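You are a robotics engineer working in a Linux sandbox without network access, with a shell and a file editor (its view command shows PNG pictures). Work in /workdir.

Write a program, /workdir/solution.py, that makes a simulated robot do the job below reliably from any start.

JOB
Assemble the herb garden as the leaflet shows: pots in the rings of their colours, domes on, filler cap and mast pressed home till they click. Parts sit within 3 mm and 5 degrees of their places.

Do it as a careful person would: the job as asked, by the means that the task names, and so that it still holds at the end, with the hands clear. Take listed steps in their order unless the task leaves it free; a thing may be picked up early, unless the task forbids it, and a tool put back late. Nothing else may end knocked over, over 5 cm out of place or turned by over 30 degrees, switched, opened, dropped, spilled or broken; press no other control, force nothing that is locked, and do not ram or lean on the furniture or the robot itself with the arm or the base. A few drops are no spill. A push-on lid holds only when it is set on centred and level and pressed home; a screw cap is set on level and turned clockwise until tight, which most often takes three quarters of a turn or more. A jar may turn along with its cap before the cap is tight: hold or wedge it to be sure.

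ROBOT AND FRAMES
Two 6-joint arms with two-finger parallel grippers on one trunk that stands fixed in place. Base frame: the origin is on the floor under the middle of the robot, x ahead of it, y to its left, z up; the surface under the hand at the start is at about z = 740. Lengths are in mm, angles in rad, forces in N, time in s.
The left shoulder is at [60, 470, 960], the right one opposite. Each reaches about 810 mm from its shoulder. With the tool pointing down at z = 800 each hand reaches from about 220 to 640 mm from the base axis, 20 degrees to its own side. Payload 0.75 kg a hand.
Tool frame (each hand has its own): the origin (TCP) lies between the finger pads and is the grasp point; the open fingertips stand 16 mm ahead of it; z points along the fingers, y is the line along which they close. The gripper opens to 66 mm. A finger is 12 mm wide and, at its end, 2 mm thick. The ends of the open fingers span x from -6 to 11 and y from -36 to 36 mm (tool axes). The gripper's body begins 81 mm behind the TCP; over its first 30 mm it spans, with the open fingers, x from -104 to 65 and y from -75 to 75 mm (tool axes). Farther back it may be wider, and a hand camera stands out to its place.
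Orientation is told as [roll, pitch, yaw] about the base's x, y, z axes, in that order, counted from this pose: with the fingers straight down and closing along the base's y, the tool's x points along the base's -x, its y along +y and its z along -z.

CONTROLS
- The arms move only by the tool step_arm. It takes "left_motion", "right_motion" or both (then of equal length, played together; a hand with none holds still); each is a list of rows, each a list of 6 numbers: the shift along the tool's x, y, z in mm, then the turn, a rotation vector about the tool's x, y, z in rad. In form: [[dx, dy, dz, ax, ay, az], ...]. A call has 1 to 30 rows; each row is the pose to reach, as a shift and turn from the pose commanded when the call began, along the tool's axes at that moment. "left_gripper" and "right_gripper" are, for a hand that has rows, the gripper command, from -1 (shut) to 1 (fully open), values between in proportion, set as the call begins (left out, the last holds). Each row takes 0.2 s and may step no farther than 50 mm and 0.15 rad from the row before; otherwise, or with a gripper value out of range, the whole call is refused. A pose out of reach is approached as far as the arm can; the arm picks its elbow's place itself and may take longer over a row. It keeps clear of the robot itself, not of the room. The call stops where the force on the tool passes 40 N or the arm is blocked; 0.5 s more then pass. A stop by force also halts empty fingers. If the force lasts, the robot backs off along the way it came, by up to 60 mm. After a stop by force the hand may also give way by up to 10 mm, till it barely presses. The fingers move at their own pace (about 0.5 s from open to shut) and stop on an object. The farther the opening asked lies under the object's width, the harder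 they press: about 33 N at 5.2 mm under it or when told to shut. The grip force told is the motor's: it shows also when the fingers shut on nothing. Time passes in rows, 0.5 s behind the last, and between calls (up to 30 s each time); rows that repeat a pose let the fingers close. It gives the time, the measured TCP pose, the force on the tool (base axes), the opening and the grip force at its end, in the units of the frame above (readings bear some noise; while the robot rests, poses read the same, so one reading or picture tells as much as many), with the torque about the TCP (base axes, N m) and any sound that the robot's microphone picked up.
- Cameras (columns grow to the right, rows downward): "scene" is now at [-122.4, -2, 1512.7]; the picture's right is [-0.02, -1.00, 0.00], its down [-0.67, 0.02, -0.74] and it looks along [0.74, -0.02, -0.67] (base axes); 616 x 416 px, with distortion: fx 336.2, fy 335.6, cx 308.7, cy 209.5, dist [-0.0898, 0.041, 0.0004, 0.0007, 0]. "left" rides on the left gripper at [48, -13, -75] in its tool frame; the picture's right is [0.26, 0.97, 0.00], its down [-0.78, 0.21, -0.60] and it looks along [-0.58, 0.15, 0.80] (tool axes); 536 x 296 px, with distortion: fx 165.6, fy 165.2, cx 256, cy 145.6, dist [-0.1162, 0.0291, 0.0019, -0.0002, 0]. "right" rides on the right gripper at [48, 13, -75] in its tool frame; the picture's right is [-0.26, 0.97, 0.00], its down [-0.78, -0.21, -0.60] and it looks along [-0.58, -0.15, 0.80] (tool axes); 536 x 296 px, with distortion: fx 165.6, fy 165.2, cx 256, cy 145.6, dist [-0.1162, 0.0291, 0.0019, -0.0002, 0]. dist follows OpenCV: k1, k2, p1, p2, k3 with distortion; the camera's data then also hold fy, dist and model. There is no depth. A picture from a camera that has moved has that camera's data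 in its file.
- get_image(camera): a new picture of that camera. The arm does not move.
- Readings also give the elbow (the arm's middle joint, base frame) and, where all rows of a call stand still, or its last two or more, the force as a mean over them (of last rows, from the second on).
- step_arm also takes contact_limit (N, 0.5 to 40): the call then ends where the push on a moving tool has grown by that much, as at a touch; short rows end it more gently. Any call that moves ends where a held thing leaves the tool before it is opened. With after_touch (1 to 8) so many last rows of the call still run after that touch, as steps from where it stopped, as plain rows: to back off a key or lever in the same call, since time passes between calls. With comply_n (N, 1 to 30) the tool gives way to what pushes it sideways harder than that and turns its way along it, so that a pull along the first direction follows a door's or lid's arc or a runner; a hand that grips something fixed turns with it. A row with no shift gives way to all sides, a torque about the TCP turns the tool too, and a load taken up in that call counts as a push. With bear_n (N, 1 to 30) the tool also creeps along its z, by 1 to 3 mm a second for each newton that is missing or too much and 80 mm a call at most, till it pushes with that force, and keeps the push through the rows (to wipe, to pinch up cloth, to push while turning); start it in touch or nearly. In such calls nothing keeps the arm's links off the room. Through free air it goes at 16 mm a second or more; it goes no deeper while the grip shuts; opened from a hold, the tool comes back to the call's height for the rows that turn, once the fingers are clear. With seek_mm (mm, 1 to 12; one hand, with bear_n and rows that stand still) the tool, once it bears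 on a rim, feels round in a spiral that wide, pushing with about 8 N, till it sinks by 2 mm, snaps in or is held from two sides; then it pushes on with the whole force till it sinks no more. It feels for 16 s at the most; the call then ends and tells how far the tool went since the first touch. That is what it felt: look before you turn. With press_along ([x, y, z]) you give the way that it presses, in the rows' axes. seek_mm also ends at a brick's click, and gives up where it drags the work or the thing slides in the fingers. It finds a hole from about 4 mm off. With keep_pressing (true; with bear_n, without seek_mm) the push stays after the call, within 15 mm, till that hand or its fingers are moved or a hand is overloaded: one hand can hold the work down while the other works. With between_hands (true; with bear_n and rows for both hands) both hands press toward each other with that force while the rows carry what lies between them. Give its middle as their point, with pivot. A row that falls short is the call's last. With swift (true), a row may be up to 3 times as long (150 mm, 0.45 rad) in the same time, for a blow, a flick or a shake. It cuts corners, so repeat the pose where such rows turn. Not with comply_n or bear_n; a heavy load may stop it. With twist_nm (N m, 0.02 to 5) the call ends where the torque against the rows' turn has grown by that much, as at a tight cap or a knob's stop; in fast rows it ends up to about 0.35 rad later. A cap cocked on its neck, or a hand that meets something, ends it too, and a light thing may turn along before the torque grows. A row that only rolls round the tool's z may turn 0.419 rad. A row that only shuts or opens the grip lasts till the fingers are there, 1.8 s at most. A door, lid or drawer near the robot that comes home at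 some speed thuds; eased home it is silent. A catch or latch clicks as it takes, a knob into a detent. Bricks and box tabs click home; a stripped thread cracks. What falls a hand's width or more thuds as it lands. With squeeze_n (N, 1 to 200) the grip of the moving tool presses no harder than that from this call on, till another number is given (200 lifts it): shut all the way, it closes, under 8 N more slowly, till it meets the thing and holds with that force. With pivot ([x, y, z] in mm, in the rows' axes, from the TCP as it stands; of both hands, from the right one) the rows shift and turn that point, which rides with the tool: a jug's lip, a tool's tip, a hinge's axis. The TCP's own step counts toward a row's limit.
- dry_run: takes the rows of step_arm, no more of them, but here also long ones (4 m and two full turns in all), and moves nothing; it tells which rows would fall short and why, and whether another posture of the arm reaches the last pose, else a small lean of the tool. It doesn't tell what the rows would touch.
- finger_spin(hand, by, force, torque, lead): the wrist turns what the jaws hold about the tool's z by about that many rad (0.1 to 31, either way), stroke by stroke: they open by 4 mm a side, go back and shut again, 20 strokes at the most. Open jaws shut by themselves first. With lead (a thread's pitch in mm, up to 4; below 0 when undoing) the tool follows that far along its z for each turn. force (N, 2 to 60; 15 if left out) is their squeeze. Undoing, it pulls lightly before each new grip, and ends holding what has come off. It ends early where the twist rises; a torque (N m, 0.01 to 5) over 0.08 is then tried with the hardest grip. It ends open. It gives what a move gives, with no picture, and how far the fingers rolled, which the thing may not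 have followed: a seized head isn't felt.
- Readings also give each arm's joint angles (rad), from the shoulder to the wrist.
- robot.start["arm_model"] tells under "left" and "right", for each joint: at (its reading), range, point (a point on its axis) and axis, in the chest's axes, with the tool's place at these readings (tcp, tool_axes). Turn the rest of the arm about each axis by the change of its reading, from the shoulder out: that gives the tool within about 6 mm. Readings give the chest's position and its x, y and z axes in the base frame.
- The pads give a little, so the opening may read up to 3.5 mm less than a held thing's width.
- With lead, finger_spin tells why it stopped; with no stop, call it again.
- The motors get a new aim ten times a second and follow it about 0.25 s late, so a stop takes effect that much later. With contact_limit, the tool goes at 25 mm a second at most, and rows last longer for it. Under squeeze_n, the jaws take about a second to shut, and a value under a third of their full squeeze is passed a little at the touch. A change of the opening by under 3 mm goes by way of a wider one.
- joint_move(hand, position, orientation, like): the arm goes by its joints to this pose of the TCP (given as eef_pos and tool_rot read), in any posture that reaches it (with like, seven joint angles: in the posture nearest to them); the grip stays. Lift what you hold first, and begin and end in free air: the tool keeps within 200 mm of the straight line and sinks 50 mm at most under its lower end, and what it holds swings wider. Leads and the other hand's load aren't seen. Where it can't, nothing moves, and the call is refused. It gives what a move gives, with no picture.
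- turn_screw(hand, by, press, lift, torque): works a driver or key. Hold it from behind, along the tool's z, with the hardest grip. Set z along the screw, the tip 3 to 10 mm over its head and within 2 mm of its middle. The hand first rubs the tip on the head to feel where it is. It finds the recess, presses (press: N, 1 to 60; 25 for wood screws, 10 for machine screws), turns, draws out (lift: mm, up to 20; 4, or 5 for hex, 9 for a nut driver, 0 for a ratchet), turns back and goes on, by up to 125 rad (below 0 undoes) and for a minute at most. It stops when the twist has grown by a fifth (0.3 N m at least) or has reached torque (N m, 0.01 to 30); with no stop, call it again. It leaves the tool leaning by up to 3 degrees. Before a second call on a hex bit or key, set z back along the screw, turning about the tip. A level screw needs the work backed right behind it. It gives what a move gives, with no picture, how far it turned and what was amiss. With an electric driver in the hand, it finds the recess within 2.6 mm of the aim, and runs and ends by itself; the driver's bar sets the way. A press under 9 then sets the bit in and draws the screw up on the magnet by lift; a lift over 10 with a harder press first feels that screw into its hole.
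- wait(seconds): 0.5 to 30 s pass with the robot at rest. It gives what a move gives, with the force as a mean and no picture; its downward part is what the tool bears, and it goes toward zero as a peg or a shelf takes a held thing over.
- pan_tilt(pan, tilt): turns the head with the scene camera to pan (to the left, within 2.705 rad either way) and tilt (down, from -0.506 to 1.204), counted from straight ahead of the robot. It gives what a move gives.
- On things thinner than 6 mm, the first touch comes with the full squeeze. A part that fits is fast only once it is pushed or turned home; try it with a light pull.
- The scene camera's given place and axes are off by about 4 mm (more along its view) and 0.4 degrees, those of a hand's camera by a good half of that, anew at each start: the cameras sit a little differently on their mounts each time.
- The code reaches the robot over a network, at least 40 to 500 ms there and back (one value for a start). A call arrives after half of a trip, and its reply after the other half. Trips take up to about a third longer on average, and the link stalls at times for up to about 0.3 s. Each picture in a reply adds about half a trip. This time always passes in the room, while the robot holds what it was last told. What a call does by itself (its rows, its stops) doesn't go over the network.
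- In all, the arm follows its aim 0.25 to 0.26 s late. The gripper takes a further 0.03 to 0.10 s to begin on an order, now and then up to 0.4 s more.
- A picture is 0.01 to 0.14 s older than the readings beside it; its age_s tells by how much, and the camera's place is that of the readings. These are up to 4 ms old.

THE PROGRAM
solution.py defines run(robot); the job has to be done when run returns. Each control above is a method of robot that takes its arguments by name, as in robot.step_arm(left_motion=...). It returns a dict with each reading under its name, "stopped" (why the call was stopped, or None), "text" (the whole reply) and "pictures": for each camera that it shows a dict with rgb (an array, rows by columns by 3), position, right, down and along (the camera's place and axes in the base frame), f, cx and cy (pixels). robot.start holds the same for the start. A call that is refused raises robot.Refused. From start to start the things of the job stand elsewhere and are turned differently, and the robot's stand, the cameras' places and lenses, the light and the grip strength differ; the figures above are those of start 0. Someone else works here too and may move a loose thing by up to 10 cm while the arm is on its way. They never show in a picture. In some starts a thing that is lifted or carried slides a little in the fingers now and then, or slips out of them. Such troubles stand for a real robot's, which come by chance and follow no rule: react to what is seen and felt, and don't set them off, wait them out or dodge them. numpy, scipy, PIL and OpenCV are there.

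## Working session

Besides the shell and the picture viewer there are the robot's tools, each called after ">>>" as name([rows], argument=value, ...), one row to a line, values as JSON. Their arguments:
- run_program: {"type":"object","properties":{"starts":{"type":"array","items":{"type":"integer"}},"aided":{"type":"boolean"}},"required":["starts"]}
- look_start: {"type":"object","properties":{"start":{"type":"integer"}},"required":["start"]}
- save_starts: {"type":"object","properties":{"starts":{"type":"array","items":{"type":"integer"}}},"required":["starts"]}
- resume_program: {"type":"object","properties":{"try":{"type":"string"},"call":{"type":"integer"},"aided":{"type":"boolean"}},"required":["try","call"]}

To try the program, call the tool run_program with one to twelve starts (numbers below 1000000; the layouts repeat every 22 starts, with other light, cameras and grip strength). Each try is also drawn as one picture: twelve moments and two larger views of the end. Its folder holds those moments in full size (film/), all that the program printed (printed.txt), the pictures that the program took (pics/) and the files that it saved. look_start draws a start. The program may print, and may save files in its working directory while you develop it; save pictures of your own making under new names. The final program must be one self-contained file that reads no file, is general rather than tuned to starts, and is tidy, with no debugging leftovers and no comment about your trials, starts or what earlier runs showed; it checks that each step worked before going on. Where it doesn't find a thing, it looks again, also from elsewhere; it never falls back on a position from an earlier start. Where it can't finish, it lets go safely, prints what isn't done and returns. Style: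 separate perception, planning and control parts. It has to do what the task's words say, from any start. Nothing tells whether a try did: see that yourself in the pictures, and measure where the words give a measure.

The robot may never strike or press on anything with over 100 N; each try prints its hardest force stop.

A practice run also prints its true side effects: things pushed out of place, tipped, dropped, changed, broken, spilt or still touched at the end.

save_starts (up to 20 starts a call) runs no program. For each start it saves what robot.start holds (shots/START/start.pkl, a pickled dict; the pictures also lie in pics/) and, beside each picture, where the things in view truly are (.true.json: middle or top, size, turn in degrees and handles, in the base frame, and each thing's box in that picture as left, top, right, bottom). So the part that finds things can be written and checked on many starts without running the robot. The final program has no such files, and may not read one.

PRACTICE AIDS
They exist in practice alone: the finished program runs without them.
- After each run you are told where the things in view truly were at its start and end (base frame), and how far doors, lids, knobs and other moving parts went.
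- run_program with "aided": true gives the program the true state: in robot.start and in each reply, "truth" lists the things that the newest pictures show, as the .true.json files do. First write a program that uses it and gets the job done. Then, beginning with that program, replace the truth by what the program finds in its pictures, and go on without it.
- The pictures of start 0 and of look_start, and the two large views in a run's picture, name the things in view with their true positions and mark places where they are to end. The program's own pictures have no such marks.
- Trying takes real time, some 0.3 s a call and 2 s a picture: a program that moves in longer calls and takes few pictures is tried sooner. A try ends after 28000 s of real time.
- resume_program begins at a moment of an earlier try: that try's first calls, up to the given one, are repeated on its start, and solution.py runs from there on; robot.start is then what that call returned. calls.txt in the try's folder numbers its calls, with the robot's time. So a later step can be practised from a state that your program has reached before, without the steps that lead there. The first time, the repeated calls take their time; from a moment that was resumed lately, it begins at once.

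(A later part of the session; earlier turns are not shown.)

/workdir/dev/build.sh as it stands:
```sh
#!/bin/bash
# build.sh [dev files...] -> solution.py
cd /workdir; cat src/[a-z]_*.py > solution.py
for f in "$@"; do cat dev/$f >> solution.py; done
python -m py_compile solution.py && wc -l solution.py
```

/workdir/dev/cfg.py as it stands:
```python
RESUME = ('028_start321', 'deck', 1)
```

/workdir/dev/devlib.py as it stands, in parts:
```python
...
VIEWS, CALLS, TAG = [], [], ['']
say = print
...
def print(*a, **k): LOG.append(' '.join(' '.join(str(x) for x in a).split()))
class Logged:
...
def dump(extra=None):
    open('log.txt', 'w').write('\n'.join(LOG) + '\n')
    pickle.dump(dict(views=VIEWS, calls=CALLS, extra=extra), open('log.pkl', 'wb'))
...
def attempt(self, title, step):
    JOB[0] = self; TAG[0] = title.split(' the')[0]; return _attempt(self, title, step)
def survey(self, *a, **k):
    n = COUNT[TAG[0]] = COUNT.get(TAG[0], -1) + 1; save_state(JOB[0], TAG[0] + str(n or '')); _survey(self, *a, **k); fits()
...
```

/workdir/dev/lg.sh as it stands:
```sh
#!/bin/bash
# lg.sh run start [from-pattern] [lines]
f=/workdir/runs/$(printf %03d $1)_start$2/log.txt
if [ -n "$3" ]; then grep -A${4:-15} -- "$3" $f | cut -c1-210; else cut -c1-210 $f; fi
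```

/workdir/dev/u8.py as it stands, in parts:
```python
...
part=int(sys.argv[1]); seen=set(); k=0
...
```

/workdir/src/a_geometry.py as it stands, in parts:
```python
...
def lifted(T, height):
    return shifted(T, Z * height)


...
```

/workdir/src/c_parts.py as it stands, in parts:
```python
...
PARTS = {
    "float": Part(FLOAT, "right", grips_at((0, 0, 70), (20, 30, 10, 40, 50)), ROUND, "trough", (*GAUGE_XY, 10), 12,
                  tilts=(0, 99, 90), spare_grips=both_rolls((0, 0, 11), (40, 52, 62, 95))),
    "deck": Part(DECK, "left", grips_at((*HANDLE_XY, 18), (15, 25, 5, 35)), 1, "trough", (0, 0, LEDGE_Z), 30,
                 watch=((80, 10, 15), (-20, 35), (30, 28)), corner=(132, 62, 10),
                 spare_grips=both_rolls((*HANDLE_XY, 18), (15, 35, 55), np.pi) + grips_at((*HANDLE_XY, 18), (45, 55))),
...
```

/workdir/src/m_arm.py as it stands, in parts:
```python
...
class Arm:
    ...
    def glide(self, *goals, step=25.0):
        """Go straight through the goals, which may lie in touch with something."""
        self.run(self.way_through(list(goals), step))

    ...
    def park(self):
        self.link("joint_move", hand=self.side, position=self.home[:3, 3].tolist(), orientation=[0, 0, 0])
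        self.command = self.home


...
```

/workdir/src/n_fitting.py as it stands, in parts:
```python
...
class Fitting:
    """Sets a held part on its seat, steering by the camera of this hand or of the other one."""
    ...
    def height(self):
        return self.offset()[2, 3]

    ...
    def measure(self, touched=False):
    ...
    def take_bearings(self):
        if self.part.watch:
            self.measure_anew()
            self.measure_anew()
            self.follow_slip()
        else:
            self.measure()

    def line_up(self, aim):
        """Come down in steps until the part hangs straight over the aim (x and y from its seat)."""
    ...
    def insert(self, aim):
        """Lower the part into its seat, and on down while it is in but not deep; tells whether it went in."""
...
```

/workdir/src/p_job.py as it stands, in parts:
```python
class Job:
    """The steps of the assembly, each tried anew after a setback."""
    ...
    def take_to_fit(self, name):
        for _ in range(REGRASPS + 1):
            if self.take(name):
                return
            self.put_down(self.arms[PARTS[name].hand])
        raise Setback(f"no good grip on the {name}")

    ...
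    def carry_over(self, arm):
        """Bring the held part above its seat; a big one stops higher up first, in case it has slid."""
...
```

```bash
cd /workdir/dev; cat > e_float.py <<'E'

def run(robot):
    robot = Logged(robot); t0 = time.time(); res = {}
    try:
        job = Job(robot)
        for arm in job.arms.values(): arm.park()
        job.attempt("calibration", job.body.calibrate); job.body.survey()
        TAG[0] = 'float'; arm = job.arms['right']; part = PARTS['float']
        job.take_to_fit('float'); job.carry_over(arm); f = Fitting(job.body, arm); f.take_bearings()
        for k in range(12):
            part.corner = (None, (10.6, -10.6, 12))[k % 2]
            f.line_up((0, 0)); ok = f.insert((0, 0)); print('TRY', part.corner, ok)
            res.setdefault(bool(part.corner), []).append('%.0f' % f.height() if ok else 'X')
            arm.glide(lifted(arm.tool, max(part.entry + 17 - f.height(), 4)), step=5); f.measure(touched=True)
    except Exception: print(traceback.format_exc()); say('CRASH', traceback.format_exc()[-200:])
    say(res); print('real %.0f s' % (time.time() - t0)); dump()
E
echo "RESUME = None" > cfg.py; ./build.sh devlib.py cfg.py e_float.py; (python u8.py 0 > /tmp/u8_0.txt 2>&1; python u8.py 1 > /tmp/u8_1.txt 2>&1) > /dev/null 2>&1 &
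```

```text
2360 solution.py
```

>>> run_program(starts=[318,320,323,303,319,313], aided=true)

```text
start 318: the program ran to its end; ended at 305 s after 169 calls; force stops 0; side effects: hg float is still touched; picture: runs/030_start318/film.png
truly, at the start (base frame, mm): herb trough middle [590.0, -9.0, 776.0], turned -100.0 degrees; float gauge middle [354.0, -183.0, 781.0], turned -127.0 degrees; pot deck middle [477.0, 318.0, 755.0], turned -89.0 degrees; basil pot middle [406.0, -414.0, 777.0], turned -70.0 degrees; seedling dome middle [547.0, -450.0, 761.0], turned -116.0 degrees; thyme pot middle [552.0, -273.0, 777.0], turned -72.0 degrees; seedling dome middle [635.0, -325.0, 761.0], turned -98.0 degrees; sage pot middle [462.0, -327.0, 777.0], turned -96.0 degrees; seedling dome middle [730.0, -373.0, 761.0], turned -95.0 degrees; grow lamp middle [645.0, 340.0, 755.0], turned -88.0 degrees; filler cap middle [527.0, -360.0, 748.0], turned -91.0 degrees; lamp mast middle [663.0, -224.0, 863.0], turned -110.0 degrees; mast holder middle [663.0, -224.0, 760.0], turned -110.0 degrees
truly, at the end (base frame, mm): herb trough middle [590.0, -9.0, 776.0], turned -100.0 degrees; float gauge middle [584.0, -113.0, 818.0], turned -130.0 degrees; pot deck middle [477.0, 318.0, 755.0], turned -89.0 degrees; basil pot middle [406.0, -414.0, 777.0], turned -70.0 degrees; seedling dome middle [547.0, -450.0, 761.0], turned -116.0 degrees; thyme pot middle [552.0, -273.0, 777.0], turned -72.0 degrees; seedling dome middle [635.0, -325.0, 761.0], turned -98.0 degrees; sage pot middle [462.0, -327.0, 777.0], turned -96.0 degrees; seedling dome middle [730.0, -373.0, 761.0], turned -95.0 degrees; grow lamp middle [645.0, 340.0, 755.0], turned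 -88.0 degrees; filler cap middle [527.0, -360.0, 748.0], turned -91.0 degrees; lamp mast middle [663.0, -224.0, 863.0], turned -110.0 degrees; mast holder middle [663.0, -224.0, 760.0], turned -110.0 degrees; leaflet middle [855.0, -98.0, 873.0], turned -82.0 degrees
{False: ['X', '2', 'X', 'X', '3', 'X'], True: ['3', '2', 'X', '3', '2', 'X']}

start 320: the program ran to its end; ended at 325 s after 193 calls; force stops 0; side effects: hg float is still touched; picture: runs/030_start320/film.png
truly, at the start (base frame, mm): herb trough middle [533.0, -23.0, 776.0], turned -113.0 degrees; float gauge middle [428.0, -241.0, 781.0], turned -97.0 degrees; pot deck middle [440.0, 310.0, 755.0], turned -88.0 degrees; basil pot middle [445.0, -442.0, 777.0], turned -125.0 degrees; seedling dome middle [548.0, -478.0, 761.0], turned -78.0 degrees; thyme pot middle [531.0, -237.0, 777.0], turned -100.0 degrees; seedling dome middle [619.0, -353.0, 761.0], turned -91.0 degrees; sage pot middle [358.0, -244.0, 777.0], turned -75.0 degrees; seedling dome middle [619.0, -448.0, 761.0], turned -95.0 degrees; grow lamp middle [637.0, 299.0, 755.0], turned -82.0 degrees; filler cap middle [448.0, -321.0, 748.0], turned -117.0 degrees; lamp mast middle [626.0, -264.0, 863.0], turned -80.0 degrees; mast holder middle [626.0, -264.0, 760.0], turned -80.0 degrees
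truly, at the end (base frame, mm): herb trough middle [533.0, -23.0, 776.0], turned -113.0 degrees; float gauge middle [503.0, -122.0, 820.0], turned -84.0 degrees; pot deck middle [440.0, 310.0, 755.0], turned -88.0 degrees; basil pot middle [445.0, -442.0, 777.0], turned -125.0 degrees; seedling dome middle [548.0, -478.0, 761.0], turned -78.0 degrees; thyme pot middle [531.0, -237.0, 777.0], turned -100.0 degrees; seedling dome middle [619.0, -353.0, 761.0], turned -91.0 degrees; sage pot middle [358.0, -244.0, 777.0], turned -75.0 degrees; seedling dome middle [619.0, -448.0, 761.0], turned -95.0 degrees; grow lamp middle [637.0, 299.0, 755.0], turned -82.0 degrees; filler cap middle [448.0, -321.0, 748.0], turned -117.0 degrees; lamp mast middle [626.0, -264.0, 863.0], turned -80.0 degrees; mast holder middle [626.0, -264.0, 760.0], turned -80.0 degrees; leaflet middle [852.0, -204.0, 873.0], turned -83.0 degrees
{False: ['2', '2', 'X', 'X', '1', '2'], True: ['3', '2', '1', 'X', '1', '2']}

start 323: the program ran to its end; ended at 295 s after 201 calls; force stops 0; side effects: hg float is still touched; picture: runs/030_start323/film.png
truly, at the start (base frame, mm): herb trough middle [540.0, -7.0, 776.0], turned -84.0 degrees; float gauge middle [443.0, -237.0, 781.0], turned -130.0 degrees; pot deck middle [516.0, 340.0, 755.0], turned -84.0 degrees; basil pot middle [357.0, -402.0, 777.0], turned -99.0 degrees; seedling dome middle [493.0, -436.0, 761.0], turned -114.0 degrees; thyme pot middle [522.0, -215.0, 777.0], turned -79.0 degrees; seedling dome middle [636.0, -348.0, 761.0], turned -54.0 degrees; sage pot middle [356.0, -209.0, 777.0], turned -109.0 degrees; seedling dome middle [660.0, -463.0, 761.0], turned -93.0 degrees; grow lamp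 middle [758.0, 276.0, 755.0], turned -111.0 degrees; filler cap middle [542.0, -306.0, 748.0], turned -87.0 degrees; lamp mast middle [628.0, -238.0, 863.0], turned -74.0 degrees; mast holder middle [628.0, -238.0, 760.0], turned -74.0 degrees
truly, at the end (base frame, mm): herb trough middle [540.0, -7.0, 776.0], turned -84.0 degrees; float gauge middle [561.0, -109.0, 817.0], turned -129.0 degrees; pot deck middle [516.0, 340.0, 755.0], turned -84.0 degrees; basil pot middle [357.0, -402.0, 777.0], turned -99.0 degrees; seedling dome middle [493.0, -436.0, 761.0], turned -114.0 degrees; thyme pot middle [522.0, -215.0, 777.0], turned -79.0 degrees; seedling dome middle [636.0, -348.0, 761.0], turned -54.0 degrees; sage pot middle [356.0, -209.0, 777.0], turned -109.0 degrees; seedling dome middle [660.0, -463.0, 761.0], turned -93.0 degrees; grow lamp middle [758.0, 276.0, 755.0], turned -111.0 degrees; filler cap middle [542.0, -306.0, 748.0], turned -87.0 degrees; lamp mast middle [628.0, -238.0, 863.0], turned -74.0 degrees; mast holder middle [628.0, -238.0, 760.0], turned -74.0 degrees; leaflet middle [867.0, -182.0, 873.0], turned -84.0 degrees
{False: ['1', 'X', 'X', '0', 'X', '1'], True: ['X', '0', 'X', '-1', '3', '1']}

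start 303: the program ran to its end; ended at 315 s after 209 calls; force stops 0; side effects: hg float is still touched; picture: runs/030_start303/film.png
truly, at the start (base frame, mm): herb trough middle [506.0, 4.0, 776.0], turned -90.0 degrees; float gauge middle [362.0, -212.0, 781.0], turned -89.0 degrees; pot deck middle [467.0, 296.0, 755.0], turned -93.0 degrees; basil pot middle [380.0, -336.0, 777.0], turned -99.0 degrees; seedling dome middle [474.0, -432.0, 761.0], turned -85.0 degrees; thyme pot middle [540.0, -218.0, 777.0], turned -86.0 degrees; seedling dome middle [642.0, -322.0, 761.0], turned -100.0 degrees; sage pot middle [482.0, -321.0, 777.0], turned -103.0 degrees; seedling dome middle [558.0, -443.0, 761.0], turned -101.0 degrees; grow lamp middle [671.0, 281.0, 755.0], turned -100.0 degrees; filler cap middle [432.0, -247.0, 748.0], turned -120.0 degrees; lamp mast middle [625.0, -200.0, 863.0], turned -97.0 degrees
truly, at the end (base frame, mm): herb trough middle [506.0, 4.0, 776.0], turned -90.0 degrees; float gauge middle [522.0, -96.0, 820.0], turned -89.0 degrees; pot deck middle [467.0, 296.0, 755.0], turned -93.0 degrees; basil pot middle [380.0, -336.0, 777.0], turned -99.0 degrees; seedling dome middle [474.0, -432.0, 761.0], turned -85.0 degrees; thyme pot middle [540.0, -218.0, 777.0], turned -86.0 degrees; seedling dome middle [642.0, -322.0, 761.0], turned -100.0 degrees; sage pot middle [482.0, -321.0, 777.0], turned -103.0 degrees; seedling dome middle [558.0, -443.0, 761.0], turned -101.0 degrees; grow lamp middle [671.0, 281.0, 755.0], turned -100.0 degrees; filler cap middle [432.0, -247.0, 748.0], turned -120.0 degrees; lamp mast middle [625.0, -200.0, 863.0], turned -97.0 degrees; mast holder middle [625.0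, -200.0, 760.0], turned -97.0 degrees; leaflet middle [811.0, -87.0, 873.0], turned -86.0 degrees
{False: ['X', 'X', '1', '1', '1', 'X'], True: ['1', '2', '1', '2', '3', 'X']}

start 319: the program ran to its end; ended at 398 s after 227 calls; force stops 0; side effects: hg float is still touched; picture: runs/030_start319/film.png
truly, at the start (base frame, mm): herb trough middle [586.0, -11.0, 776.0], turned -76.0 degrees; float gauge middle [382.0, -119.0, 781.0], turned -85.0 degrees; pot deck middle [429.0, 320.0, 755.0], turned -101.0 degrees; basil pot middle [373.0, -304.0, 777.0], turned -114.0 degrees; seedling dome middle [445.0, -407.0, 761.0], turned -79.0 degrees; thyme pot middle [552.0, -246.0, 777.0], turned -93.0 degrees; seedling dome middle [724.0, -363.0, 761.0], turned -69.0 degrees; sage pot middle [460.0, -334.0, 777.0], turned -89.0 degrees; seedling dome middle [649.0, -469.0, 761.0], turned -64.0 degrees; grow lamp middle [646.0, 287.0, 755.0], turned -84.0 degrees; filler cap middle [569.0, -392.0, 748.0], turned -110.0 degrees; lamp mast middle [651.0, -236.0, 863.0], turned -101.0 degrees; mast holder middle [651.0, -236.0, 760.0], turned -101.0 degrees
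truly, at the end (base frame, mm): herb trough middle [586.0, -11.0, 776.0], turned -76.0 degrees; float gauge middle [628.0, -106.0, 821.0], turned -77.0 degrees; pot deck middle [429.0, 320.0, 755.0], turned -101.0 degrees; basil pot middle [373.0, -304.0, 777.0], turned -114.0 degrees; seedling dome middle [445.0, -407.0, 761.0], turned -79.0 degrees; thyme pot middle [552.0, -246.0, 777.0], turned -93.0 degrees; seedling dome middle [724.0, -363.0, 761.0], turned -69.0 degrees; sage pot middle [460.0, -334.0, 777.0], turned -89.0 degrees; seedling dome middle [649.0, -469.0, 761.0], turned -64.0 degrees; grow lamp middle [646.0, 287.0, 755.0], turned -84.0 degrees; filler cap middle [569.0, -392.0, 748.0], turned -110.0 degrees; lamp mast middle [651.0, -236.0, 863.0], turned -101.0 degrees; mast holder middle [651.0, -236.0, 760.0], turned -101.0 degrees; leaflet middle [864.0, -45.0, 873.0], turned -89.0 degrees
{False: ['1', 'X', '3', '2', '1', 'X'], True: ['X', 'X', 'X', 'X', 'X', 'X']}

start 313: the program ran to its end; ended at 259 s after 153 calls; force stops 0; side effects: hg float is still touched; picture: runs/030_start313/film.png
truly, at the start (base frame, mm): herb trough middle [530.0, -39.0, 776.0], turned -80.0 degrees; float gauge middle [360.0, -109.0, 781.0], turned -99.0 degrees; pot deck middle [492.0, 305.0, 755.0], turned -99.0 degrees; basil pot middle [348.0, -302.0, 777.0], turned -55.0 degrees; seedling dome middle [474.0, -476.0, 761.0], turned -77.0 degrees; thyme pot middle [544.0, -243.0, 777.0], turned -75.0 degrees; seedling dome middle [611.0, -352.0, 761.0], turned -78.0 degrees; sage pot middle [339.0, -210.0, 777.0], turned -106.0 degrees; seedling dome middle [640.0, -457.0, 761.0], turned -75.0 degrees; grow lamp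 middle [711.0, 262.0, 755.0], turned -111.0 degrees; filler cap middle [454.0, -379.0, 748.0], turned -55.0 degrees; lamp mast middle [648.0, -251.0, 863.0], turned -95.0 degrees; mast holder middle [648.0, -251.0, 760.0], turned -95.0 degrees
truly, at the end (base frame, mm): herb trough middle [530.0, -39.0, 776.0], turned -80.0 degrees; float gauge middle [560.0, -139.0, 817.0], turned -124.0 degrees; pot deck middle [492.0, 305.0, 755.0], turned -99.0 degrees; basil pot middle [348.0, -302.0, 777.0], turned -55.0 degrees; seedling dome middle [474.0, -476.0, 761.0], turned -77.0 degrees; thyme pot middle [544.0, -243.0, 777.0], turned -75.0 degrees; seedling dome middle [611.0, -352.0, 761.0], turned -78.0 degrees; sage pot middle [339.0, -210.0, 777.0], turned -106.0 degrees; seedling dome middle [640.0, -457.0, 761.0], turned -75.0 degrees; grow lamp middle [711.0, 262.0, 755.0], turned -111.0 degrees; filler cap middle [454.0, -379.0, 748.0], turned -55.0 degrees; lamp mast middle [648.0, -251.0, 863.0], turned -95.0 degrees; mast holder middle [648.0, -251.0, 760.0], turned -95.0 degrees; leaflet middle [836.0, -154.0, 873.0], turned -92.0 degrees
{False: ['1', '-0', '3', '1', '3', '1'], True: ['0', '1', 'X', '1', '1', '1']}
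```

```bash
cd /workdir/dev; ./lg.sh 30 319 | cut -c1-170 | head -90; cat /tmp/u8_0.txt | head -50
```

```text
== calibration: call 2, t=4
v0 search all missing ['purple dome']
v1 search ['purple dome'] missing ['purple dome']
v2 search ['purple dome'] missing ['purple dome']
cal [array([ 0.1 , -0.33, 0.35, 1.11, -1.13, 2.57]), array([-0. , -0.69, 0.69, -0.62, 0.56, 1.38])] trough 0.74/323 | trough 0.77/293 | trough 0.75/323 | trough 0.85/458 
== calibration1: call 32, t=99
v14 search ['purple dome'] missing ['purple dome']
v15 search ['purple dome'] missing ['purple dome']
v16 search ['purple dome'] missing ['purple dome']
v17 search ['purple dome'] missing []
v21 close_in float [0.82 0.44 1.09 0.05 0.17 0.21] lean 30 float 0.87/124 | float 0.93/133 | float 0.98/141 | float 0.96/138
v22 holds float opening 8.4 tilt 1.3 slip [ 0.35 -0.67 0.02] 1.3 float 0.91/117
v23 off [-0.92 0.62 27.9 ] rot [ 0.02 0.33 -0.34] F [-5.7, -4.5, 0.4] trough 0.80/194 | float 0.89/113 TRUE [-0.44 -1.25 27. ] tilt 1
v24 off [ 1.95 0.31 15.65] rot [-0.18 0.3 -0.05] F [-4.6, -2.4, 0.3] trough 0.80/169 | float 0.88/113 TRUE [ 2.47 -1.97 14. ] tilt 1
v25 off [ 0.09 -0.35 12.59] rot [-0.12 0.24 -0.14] F [3.4, 3.4, 2.7] trough 0.76/155 | float 0.74/95 | float 0.87/109 TRUE [ 0.28 -2.46 11. ] tilt 2
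v26 off [-0.86 2.22 1.35] rot [ 0.11 -1.37 -0.22] F [-0.9, -2.1, 2.7] trough 0.82/149 | float 0.80/104 TRUE [-0.44 -1.25 0. ] tilt 2
TRY None True
v27 off [-1.39 2.92 31.08] rot [-0.11 0.4 0.06] F [0.8, 1.0, -2.4] trough 0.83/202 | float 0.89/115 TRUE [-0.93 0.93 30. ] tilt 1
v28 off [-1.63 4.34 24.83] rot [ 0.15 0.27 -0.09] F [-0.1, -0.5, 1.4] trough 0.81/195 | float 0.85/110 TRUE [-0.69 1.9 24. ] tilt 1
v29 off [-1.12 -1.01 12.9 ] rot [-0.31 0.83 -0.3 ] F [1.1, -0.2, 2.2] trough 0.79/157 | float 0.82/106 TRUE [-0.69 -2.22 11. ] tilt 1
v30 off [ 1.41 1.19 12.71] rot [-0.07 -0.03 0.2 ] F [1.9, 3.1, 2.0] trough 0.78/165 | float 0.84/108 TRUE [ 1.74 -0.76 11. ] tilt 2
v31 off [ 1.98 0.09 14.41] rot [-0.11 0.25 0.24] F [-0.8, -0.5, 0.1] trough 0.80/172 | float 0.89/114 TRUE [ 2.47 -1.97 13. ] tilt 2
v32 off [ 0.8 0.96 15.53] rot [0.02 0.17 0.11] F [2.6, 2.1, -0.2] trough 0.80/177 | float 0.87/111 TRUE [ 1.5 -1.73 14. ] tilt 2
v33 off [-1.12 1.09 15.48] rot [ 0.15 0. -0.1 ] F [-0.8, -0.6, 1.2] trough 0.83/182 | float 0.88/113 TRUE [-0.44 -1.25 14. ] tilt 2
v34 off [-0.16 -0.09 15.39] rot [-0.25 0.41 0.02] F [-1.4, -0.3, -0.2] trough 0.80/174 | float 0.85/109 TRUE [ 0.28 -2.46 14. ] tilt 2
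v35 off [-1.65 6.35 12.82] rot [ 0.28 -0.91 0.01] F [-6.9, -4.5, 4.0] trough 0.82/187 | float 0.89/114 TRUE [-0.45 2.88 12. ] tilt 3
TRY (10.6, -10.6, 12) False
v36 off [-3.81 9.28 30.73] rot [ 0.47 -0.92 0.28] F [0.7, -0.9, -2.6] trough 0.78/184 | float 0.90/116 TRUE [-2.87 5.54 30. ] tilt 3
v37 off [-1.1 2.66 24.73] rot [ 0.23 -0.12 -0.02] F [2.7, 0.9, 1.1] trough 0.77/183 | float 0.83/106 TRUE [-0.2 -0.28 23. ] tilt 2
v38 off [-0.76 2.36 20.93] rot [ 0.16 -0.07 -0.21] F [0.5, -0.1, 1.4] trough 0.75/179 | float 0.88/112 TRUE [-0.2 -0.28 19. ] tilt 3
v39 off [-1.11 -1.44 13.49] rot [-0.08 0.14 -0.17] F [1.9, 1.0, 1.4] trough 0.79/164 | float 0.80/102 | float 0.86/108 TRUE [ 0.04 -3.43 11. ] tilt 3
v40 off [-0.54 1.24 13.9 ] rot [ 0.14 -0.46 0.14] F [1.2, 1.8, 1.4] trough 0.83/183 | float 0.87/111 TRUE [ 0.53 -1.49 12. ] tilt 3
v41 off [-0.17 -2.07 13.43] rot [ 0.23 0.52 -0.07] F [-1.8, -0.6, 0.0] trough 0.77/156 | float 0.86/110 TRUE [ 0.04 -3.43 11. ] tilt 3
v42 off [-2.52 3.74 19.58] rot [ 0.33 -0.64 0.18] F [-0.7, -0.5, 0.6] trough 0.79/187 | float 0.86/109 TRUE [-1.9 1.18 17. ] tilt 4
v43 off [-0.94 5.55 17.33] rot [-0.14 -0.53 0.18] F [-3.8, -3.1, 0.8] trough 0.77/178 | float 0.90/115 TRUE [-0.45 2.88 15. ] tilt 3
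v44 off [-1.42 3.09 14.69] rot [-0.19 0.26 -0.02] F [-5.7, -3.5, 0.7] trough 0.80/178 | float 0.90/115 TRUE [-0.93 0.93 13. ] tilt 3
v45 off [ 0.31 -1.86 6.19] rot [-0.26 0.93 -0.01] F [5.3, 4.3, -0.8] trough 0.82/148 | float 0.74/94 | float 0.81/107 TRUE [ 1.25 -2.7 4. ] tilt 3
v46 off [ 0.7 -1.34 12.08] rot [-0.12 0.13 0.01] F [4.2, 3.1, -0.1] trough 0.80/158 | float 0.82/104 TRUE [ 1.25 -2.7 9. ] tilt 4
v47 off [ 0.04 -1.18 11.96] rot [-0.19 1.17 0.01] F [-3.9, -3.2, 2.3] trough 0.80/170 | float 0.85/108 TRUE [ 0.53 -1.49 8. ] tilt 3
TRY None False
v48 off [-1.43 4.99 32.31] rot [ 0.87 -1.28 0.2 ] F [2.2, 1.4, -1.9] trough 0.81/197 | float 0.92/118 TRUE [-0.69 1.9 31. ] tilt 3
v49 off [-0.89 2.5 33.26] rot [ 0.44 -0.91 -0.07] F [1.1, 0.3, 1.2] trough 0.82/198 | float 0.91/116 TRUE [-0.2 -0.28 32. ] tilt 3
v50 off [-0.82 1.58 22.5 ] rot [ 0.03 -0.13 0.17] F [0.9, 0.7, 1.8] trough 0.79/187 | float 0.87/111 TRUE [-0.44 -1.25 21. ] tilt 2
v51 off [-0.54 1.15 13.26] rot [-0.27 0.13 0.17] F [-5.8, -3.1, -0.1] trough 0.80/171 | float 0.85/109 TRUE [-0.44 -1.25 12. ] tilt 2
v52 off [ 0.25 -0.53 10.42] rot [-0.22 0.31 -0.35] F [3.4, 2.2, 1.7] trough 0.76/149 | float 0.84/107 TRUE [ 0.28 -2.46 9. ] tilt 2
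v53 off [-1.15 6.8 13.43] rot [ 0.58 -1.33 -0.11] F [-5.3, -4.0, 3.5] trough 0.81/185 | float 0.86/110 TRUE [-0.2 3.85 12. ] tilt 3
TRY (10.6, -10.6, 12) False
v54 off [-3.71 11.02 34.07] rot [ 1.03 -2.09 0.06] F [3.2, 1.5, -2.0] trough 0.78/180 | float 0.93/119 TRUE [-2.39 7.48 33. ] tilt 4
v55 off [-0.17 4.28 26.58] rot [ 0.2 -0.04 -0.01] F [1.0, 0.9, 1.2] trough 0.79/191 | float 0.85/109 TRUE [ 0.28 1.66 26. ] tilt 2
v56 off [-0.46 -1.99 13.95] rot [-0.29 0.56 -0.01] F [-3.7, -2.1, 0.5] trough 0.79/163 | float 0.87/111 TRUE [-0.2 -4.4 13. ] tilt 2
v57 off [-1.76 0.09 12.72] rot [ 0.08 -0.14 0.05] F [1.9, 1.5, 2.4] trough 0.79/168 | float 0.86/110 TRUE [-0.93 -3.19 11. ] tilt 3
v58 off [-0.74 1.27 18.49] rot [ 0.13 -0.06 -0.39] F [2.2, 0.9, 1.3] trough 0.77/175 | float 0.90/115 TRUE [-0.44 -1.25 17. ] tilt 3
v59 off [-0.96 2.85 17.8 ] rot [ 0.09 0.04 -0.32] F [-0.8, 0.0, 1.5] trough 0.79/180 | float 0.87/112 TRUE [-0.2 -0.28 17. ] tilt 3
v60 off [ 0.72 -0.18 10.72] rot [-0.11 0.28 -0.31] F [1.1, 2.7, 0.9] trough 0.80/164 | float 0.82/105 TRUE [ 1.25 -2.7 9. ] tilt 3
v61 off [-0.29 2.3 2.98] rot [ 0.44 -1.02 -0.22] F [-1.1, -0.2, 1.2] trough 0.79/157 | float 0.80/104 TRUE [ 0.53 -1.49 2. ] tilt 3
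TRY None True
v62 off [ 0.28 6.47 34.97] rot [0.14 1.03 0.03] F [5.6, 2.9, -2.6] trough 0.79/177 | float 0.91/118 TRUE [ 1.01 4.57 34. ] tilt 1
v63 off [ 0.39 -1.35 21.29] rot [-0.41 1.18 0.11] F [2.1, 1.3, 0.7] trough 0.78/184 | float 0.85/109 TRUE [ 1.01 -3.67 20. ] tilt 1
v64 off [-0.36 2.09 18.93] rot [-0.04 -0.02 -0.03] F [0.0, 0.4, 0.6] trough 0.81/193 | float 0.86/111 TRUE [-0.2 -0.28 17. ] tilt 3
v65 off [-0.96 1.42 16.05] rot [-0.14 0.13 -0.01] F [-1.7, -1.8, 1.4] trough 0.79/181 | float 0.92/119 TRUE [-0.44 -1.25 14. ] tilt 3
v66 off [-1.45 2.26 16.84] rot [-0.09 0.15 0.1 ] F [1.9, 1.5, 0.8] trough 0.78/183 | float 0.88/113 TRUE [-1.17 -0.04 15. ] tilt 3
v67 off [ 0.33 -0.65 10.95] rot [-0.17 0.27 -0.17] F [1.5, 1.3, 0.1] trough 0.78/166 | float 0.81/104 TRUE [ 1.25 -2.7 9. ] tilt 2
v68 off [-1.58 8.15 13.82] rot [ 0.92 -2.66 0.16] F [-4.3, -2.9, 1.6] trough 0.82/190 | float 0.93/119 TRUE [-0.2 3.85 12. ] tilt 5
TRY (10.6, -10.6, 12) False
v69 off [-2.65 11.49 31.72] rot [ 1.46 -3.14 0.38] F [0.8, 0.7, -2.3] trough 0.80/183 | float 0.94/120 TRUE [-1.66 6.27 30. ] tilt 6
v70 off [ 0.44 0.16 26.91] rot [ 0.23 -0.4 -0.03] F [-1.3, -1.8, 0.6] trough 0.79/189 | float 0.85/109 TRUE [ 1.25 -2.7 26. ] tilt 3
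v71 off [-0.86 0.9 17.73] rot [-0.02 0.15 0.05] F [-1.8, -0.8, 1.2] trough 0.80/186 | float 0.89/114 TRUE [-0.69 -2.22 16. ] tilt 3
v72 off [-0.53 0.53 15.5 ] rot [-0.08 0.12 0.08] F [1.7, -0.2, 1.5] trough 0.85/191 | float 0.88/112 TRUE [ 0.28 -2.46 14. ] tilt 3
v73 off [-0.78 2.11 1.79] rot [-0.09 -0.52 0.16] F [-1.5, -0.5, 3.2] trough 0.77/154 | float 0.74/96 | float 0.81/105 TRUE [-0.44 -1.25 1. ] tilt 3
TRY None True
v74 off [-0.8 4.63 30.19] rot [ 0.04 -0.43 0.19] F [0.3, -0.8, -2.8] trough 0.81/189 | float 0.85/110 TRUE [-0.69 1.9 29. ] tilt 2
v75 off [-1.17 2.91 21.39] rot [0.14 0.31 0.08] F [0.5, -0.3, 1.7] trough 0.83/194 | float 0.87/112 TRUE [-0.93 0.93 20. ] tilt 2
v76 off [-0.69 1.15 12.93] rot [-0.09 -0.07 -0.14] F [-1.1, -1.9, 1.2] trough 0.84/189 | float 0.83/107 TRUE [-0.44 -1.25 11. ] tilt 2
v77 off [ 1.66 2.02 13.3 ] rot [ 0.06 0.07 -0.34] F [-0.3, 1.1, 1.6] trough 0.82/181 | float 0.84/108 TRUE [ 1.98 0.21 12. ] tilt 2
v78 off [ 0.58 -0.96 15.2 ] rot [-0.02 0.2 -0.03] F [3.7, 0.8, 0.5] trough 0.82/183 | float 0.86/111 TRUE [ 1.01 -3.67 13. ] tilt 2
v79 off [-1.11 1.35 18.48] rot [-0.05 0.2 0.1 ] F [-1.7, -1.0, 1.0] trough 0.79/187 | float 0.87/111 TRUE [-0.44 -1.25 17. ] tilt 2
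v80 off [-0.49 -0.35 13.26] rot [-0.03 0.09 0.16] F [1.7, 1.5, 2.0] trough 0.83/180 | float 0.80/103 TRUE [ 0.28 -2.46 11. ] tilt 2
v81 off [-2.58 9.48 13.63] rot [ 0.58 -2.26 0.24] F [-4.1, -3.4, 3.7] trough 0.78/184 | float 0.86/110 TRUE [-1.9 5.3 12. ] tilt 4
TRY (10.6, -10.6, 12) False
v82 off [-5.61 13.55 31.12] rot [ 1.02 -2.75 0.35] F [5.9, 3.2, -1.6] trough 0.79/176 | float 0.92/118 TRUE [-4.09 8.94 30. ] tilt 5
v83 off [-1.43 1.41 22.65] rot [0.07 0.25 0.01] F [1.9, -0.2, 1.6] trough 0.81/193 | float 0.85/108 TRUE [-0.44 -1.25 21. ] tilt 2
v84 off [ 0.14 -1.46 13.53] rot [-0.06 0.28 0.12] F [2.8, 2.8, 2.6] trough 0.77/161 | float 0.85/109 TRUE [ 1.01 -3.67 12. ] tilt 2
v85 off [ 0.01 0.45 14.19] rot [ 0.05 -0.36 0.35] F [-5.3, -3.6, 0.7] trough 0.84/189 | float 0.85/110 TRUE [ 0.28 -2.46 13. ] tilt 2
v86 off [-0.62 2.11 5.43] rot [-0.62 0.81 0.12] F [-5.9, -3.9, 1.1] trough 0.75/158 | float 0.81/105 TRUE [0.04 0.69 4. ] tilt 0
v87 off [-0.07 3.56 1.38] rot [ 0.3 -1.48 -0.33] F [7.0, 6.0, -1.7] trough 0.75/157 | float 0.70/91 | float 0.73/96 TRUE [1.01 0.45 0. ] tilt 1
TRY None True
v88 off [-0.76 2.95 31.99] rot [-0.28 3.08 -0.36] F [0.2, 0.4, -4.0] trough 0.79/173 | float 0.89/115 TRUE [-0.2 3.85 30. ] tilt 2
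v89 off [-2.98 2.31 23.34] rot [-0.1 0.57 0.19] F [2.0, 0.2, 1.6] trough 0.86/198 | float 0.82/106 TRUE [-2.14 0.21 22. ] tilt 1
v90 off [-0.56 0.02 13.82] rot [ 0.05 -0.02 -0.33] F [0.4, 0.0, -1.1] trough 0.77/178 | float 0.84/108 TRUE [ 0.28 -2.46 12. ] tilt 1
v91 off [-1.91 7.35 13.75] rot [ 0.07 -0.69 -0.4 ] F [-4.9, -4.0, 4.4] trough 0.82/191 | float 0.86/111 TRUE [-0.93 5.06 12. ] tilt 3
28 323 0 missing []  holder 4/4 mast 3/3 8s
28 323 11 missing []  holder 4/4 mast 3/3 118s
28 321 0 missing []  holder 4/-5 mast 5/-5 14s
28 321 11 missing []  holder 4/-5 mast 5/-5 120s
28 319 0 missing ['purple dome']  23s
28 319 11 missing ['purple dome']  lamp TILT 170 122s
28 317 0 missing []  11s
28 317 11 missing []  95s
28 315 0 missing ['purple dome']  10s
28 315 11 missing []  purple dome TILT 180 64s
28 313 0 missing []  8s
28 313 11 missing []  float TILT 99 62s
27 311 0 missing []  10s
```

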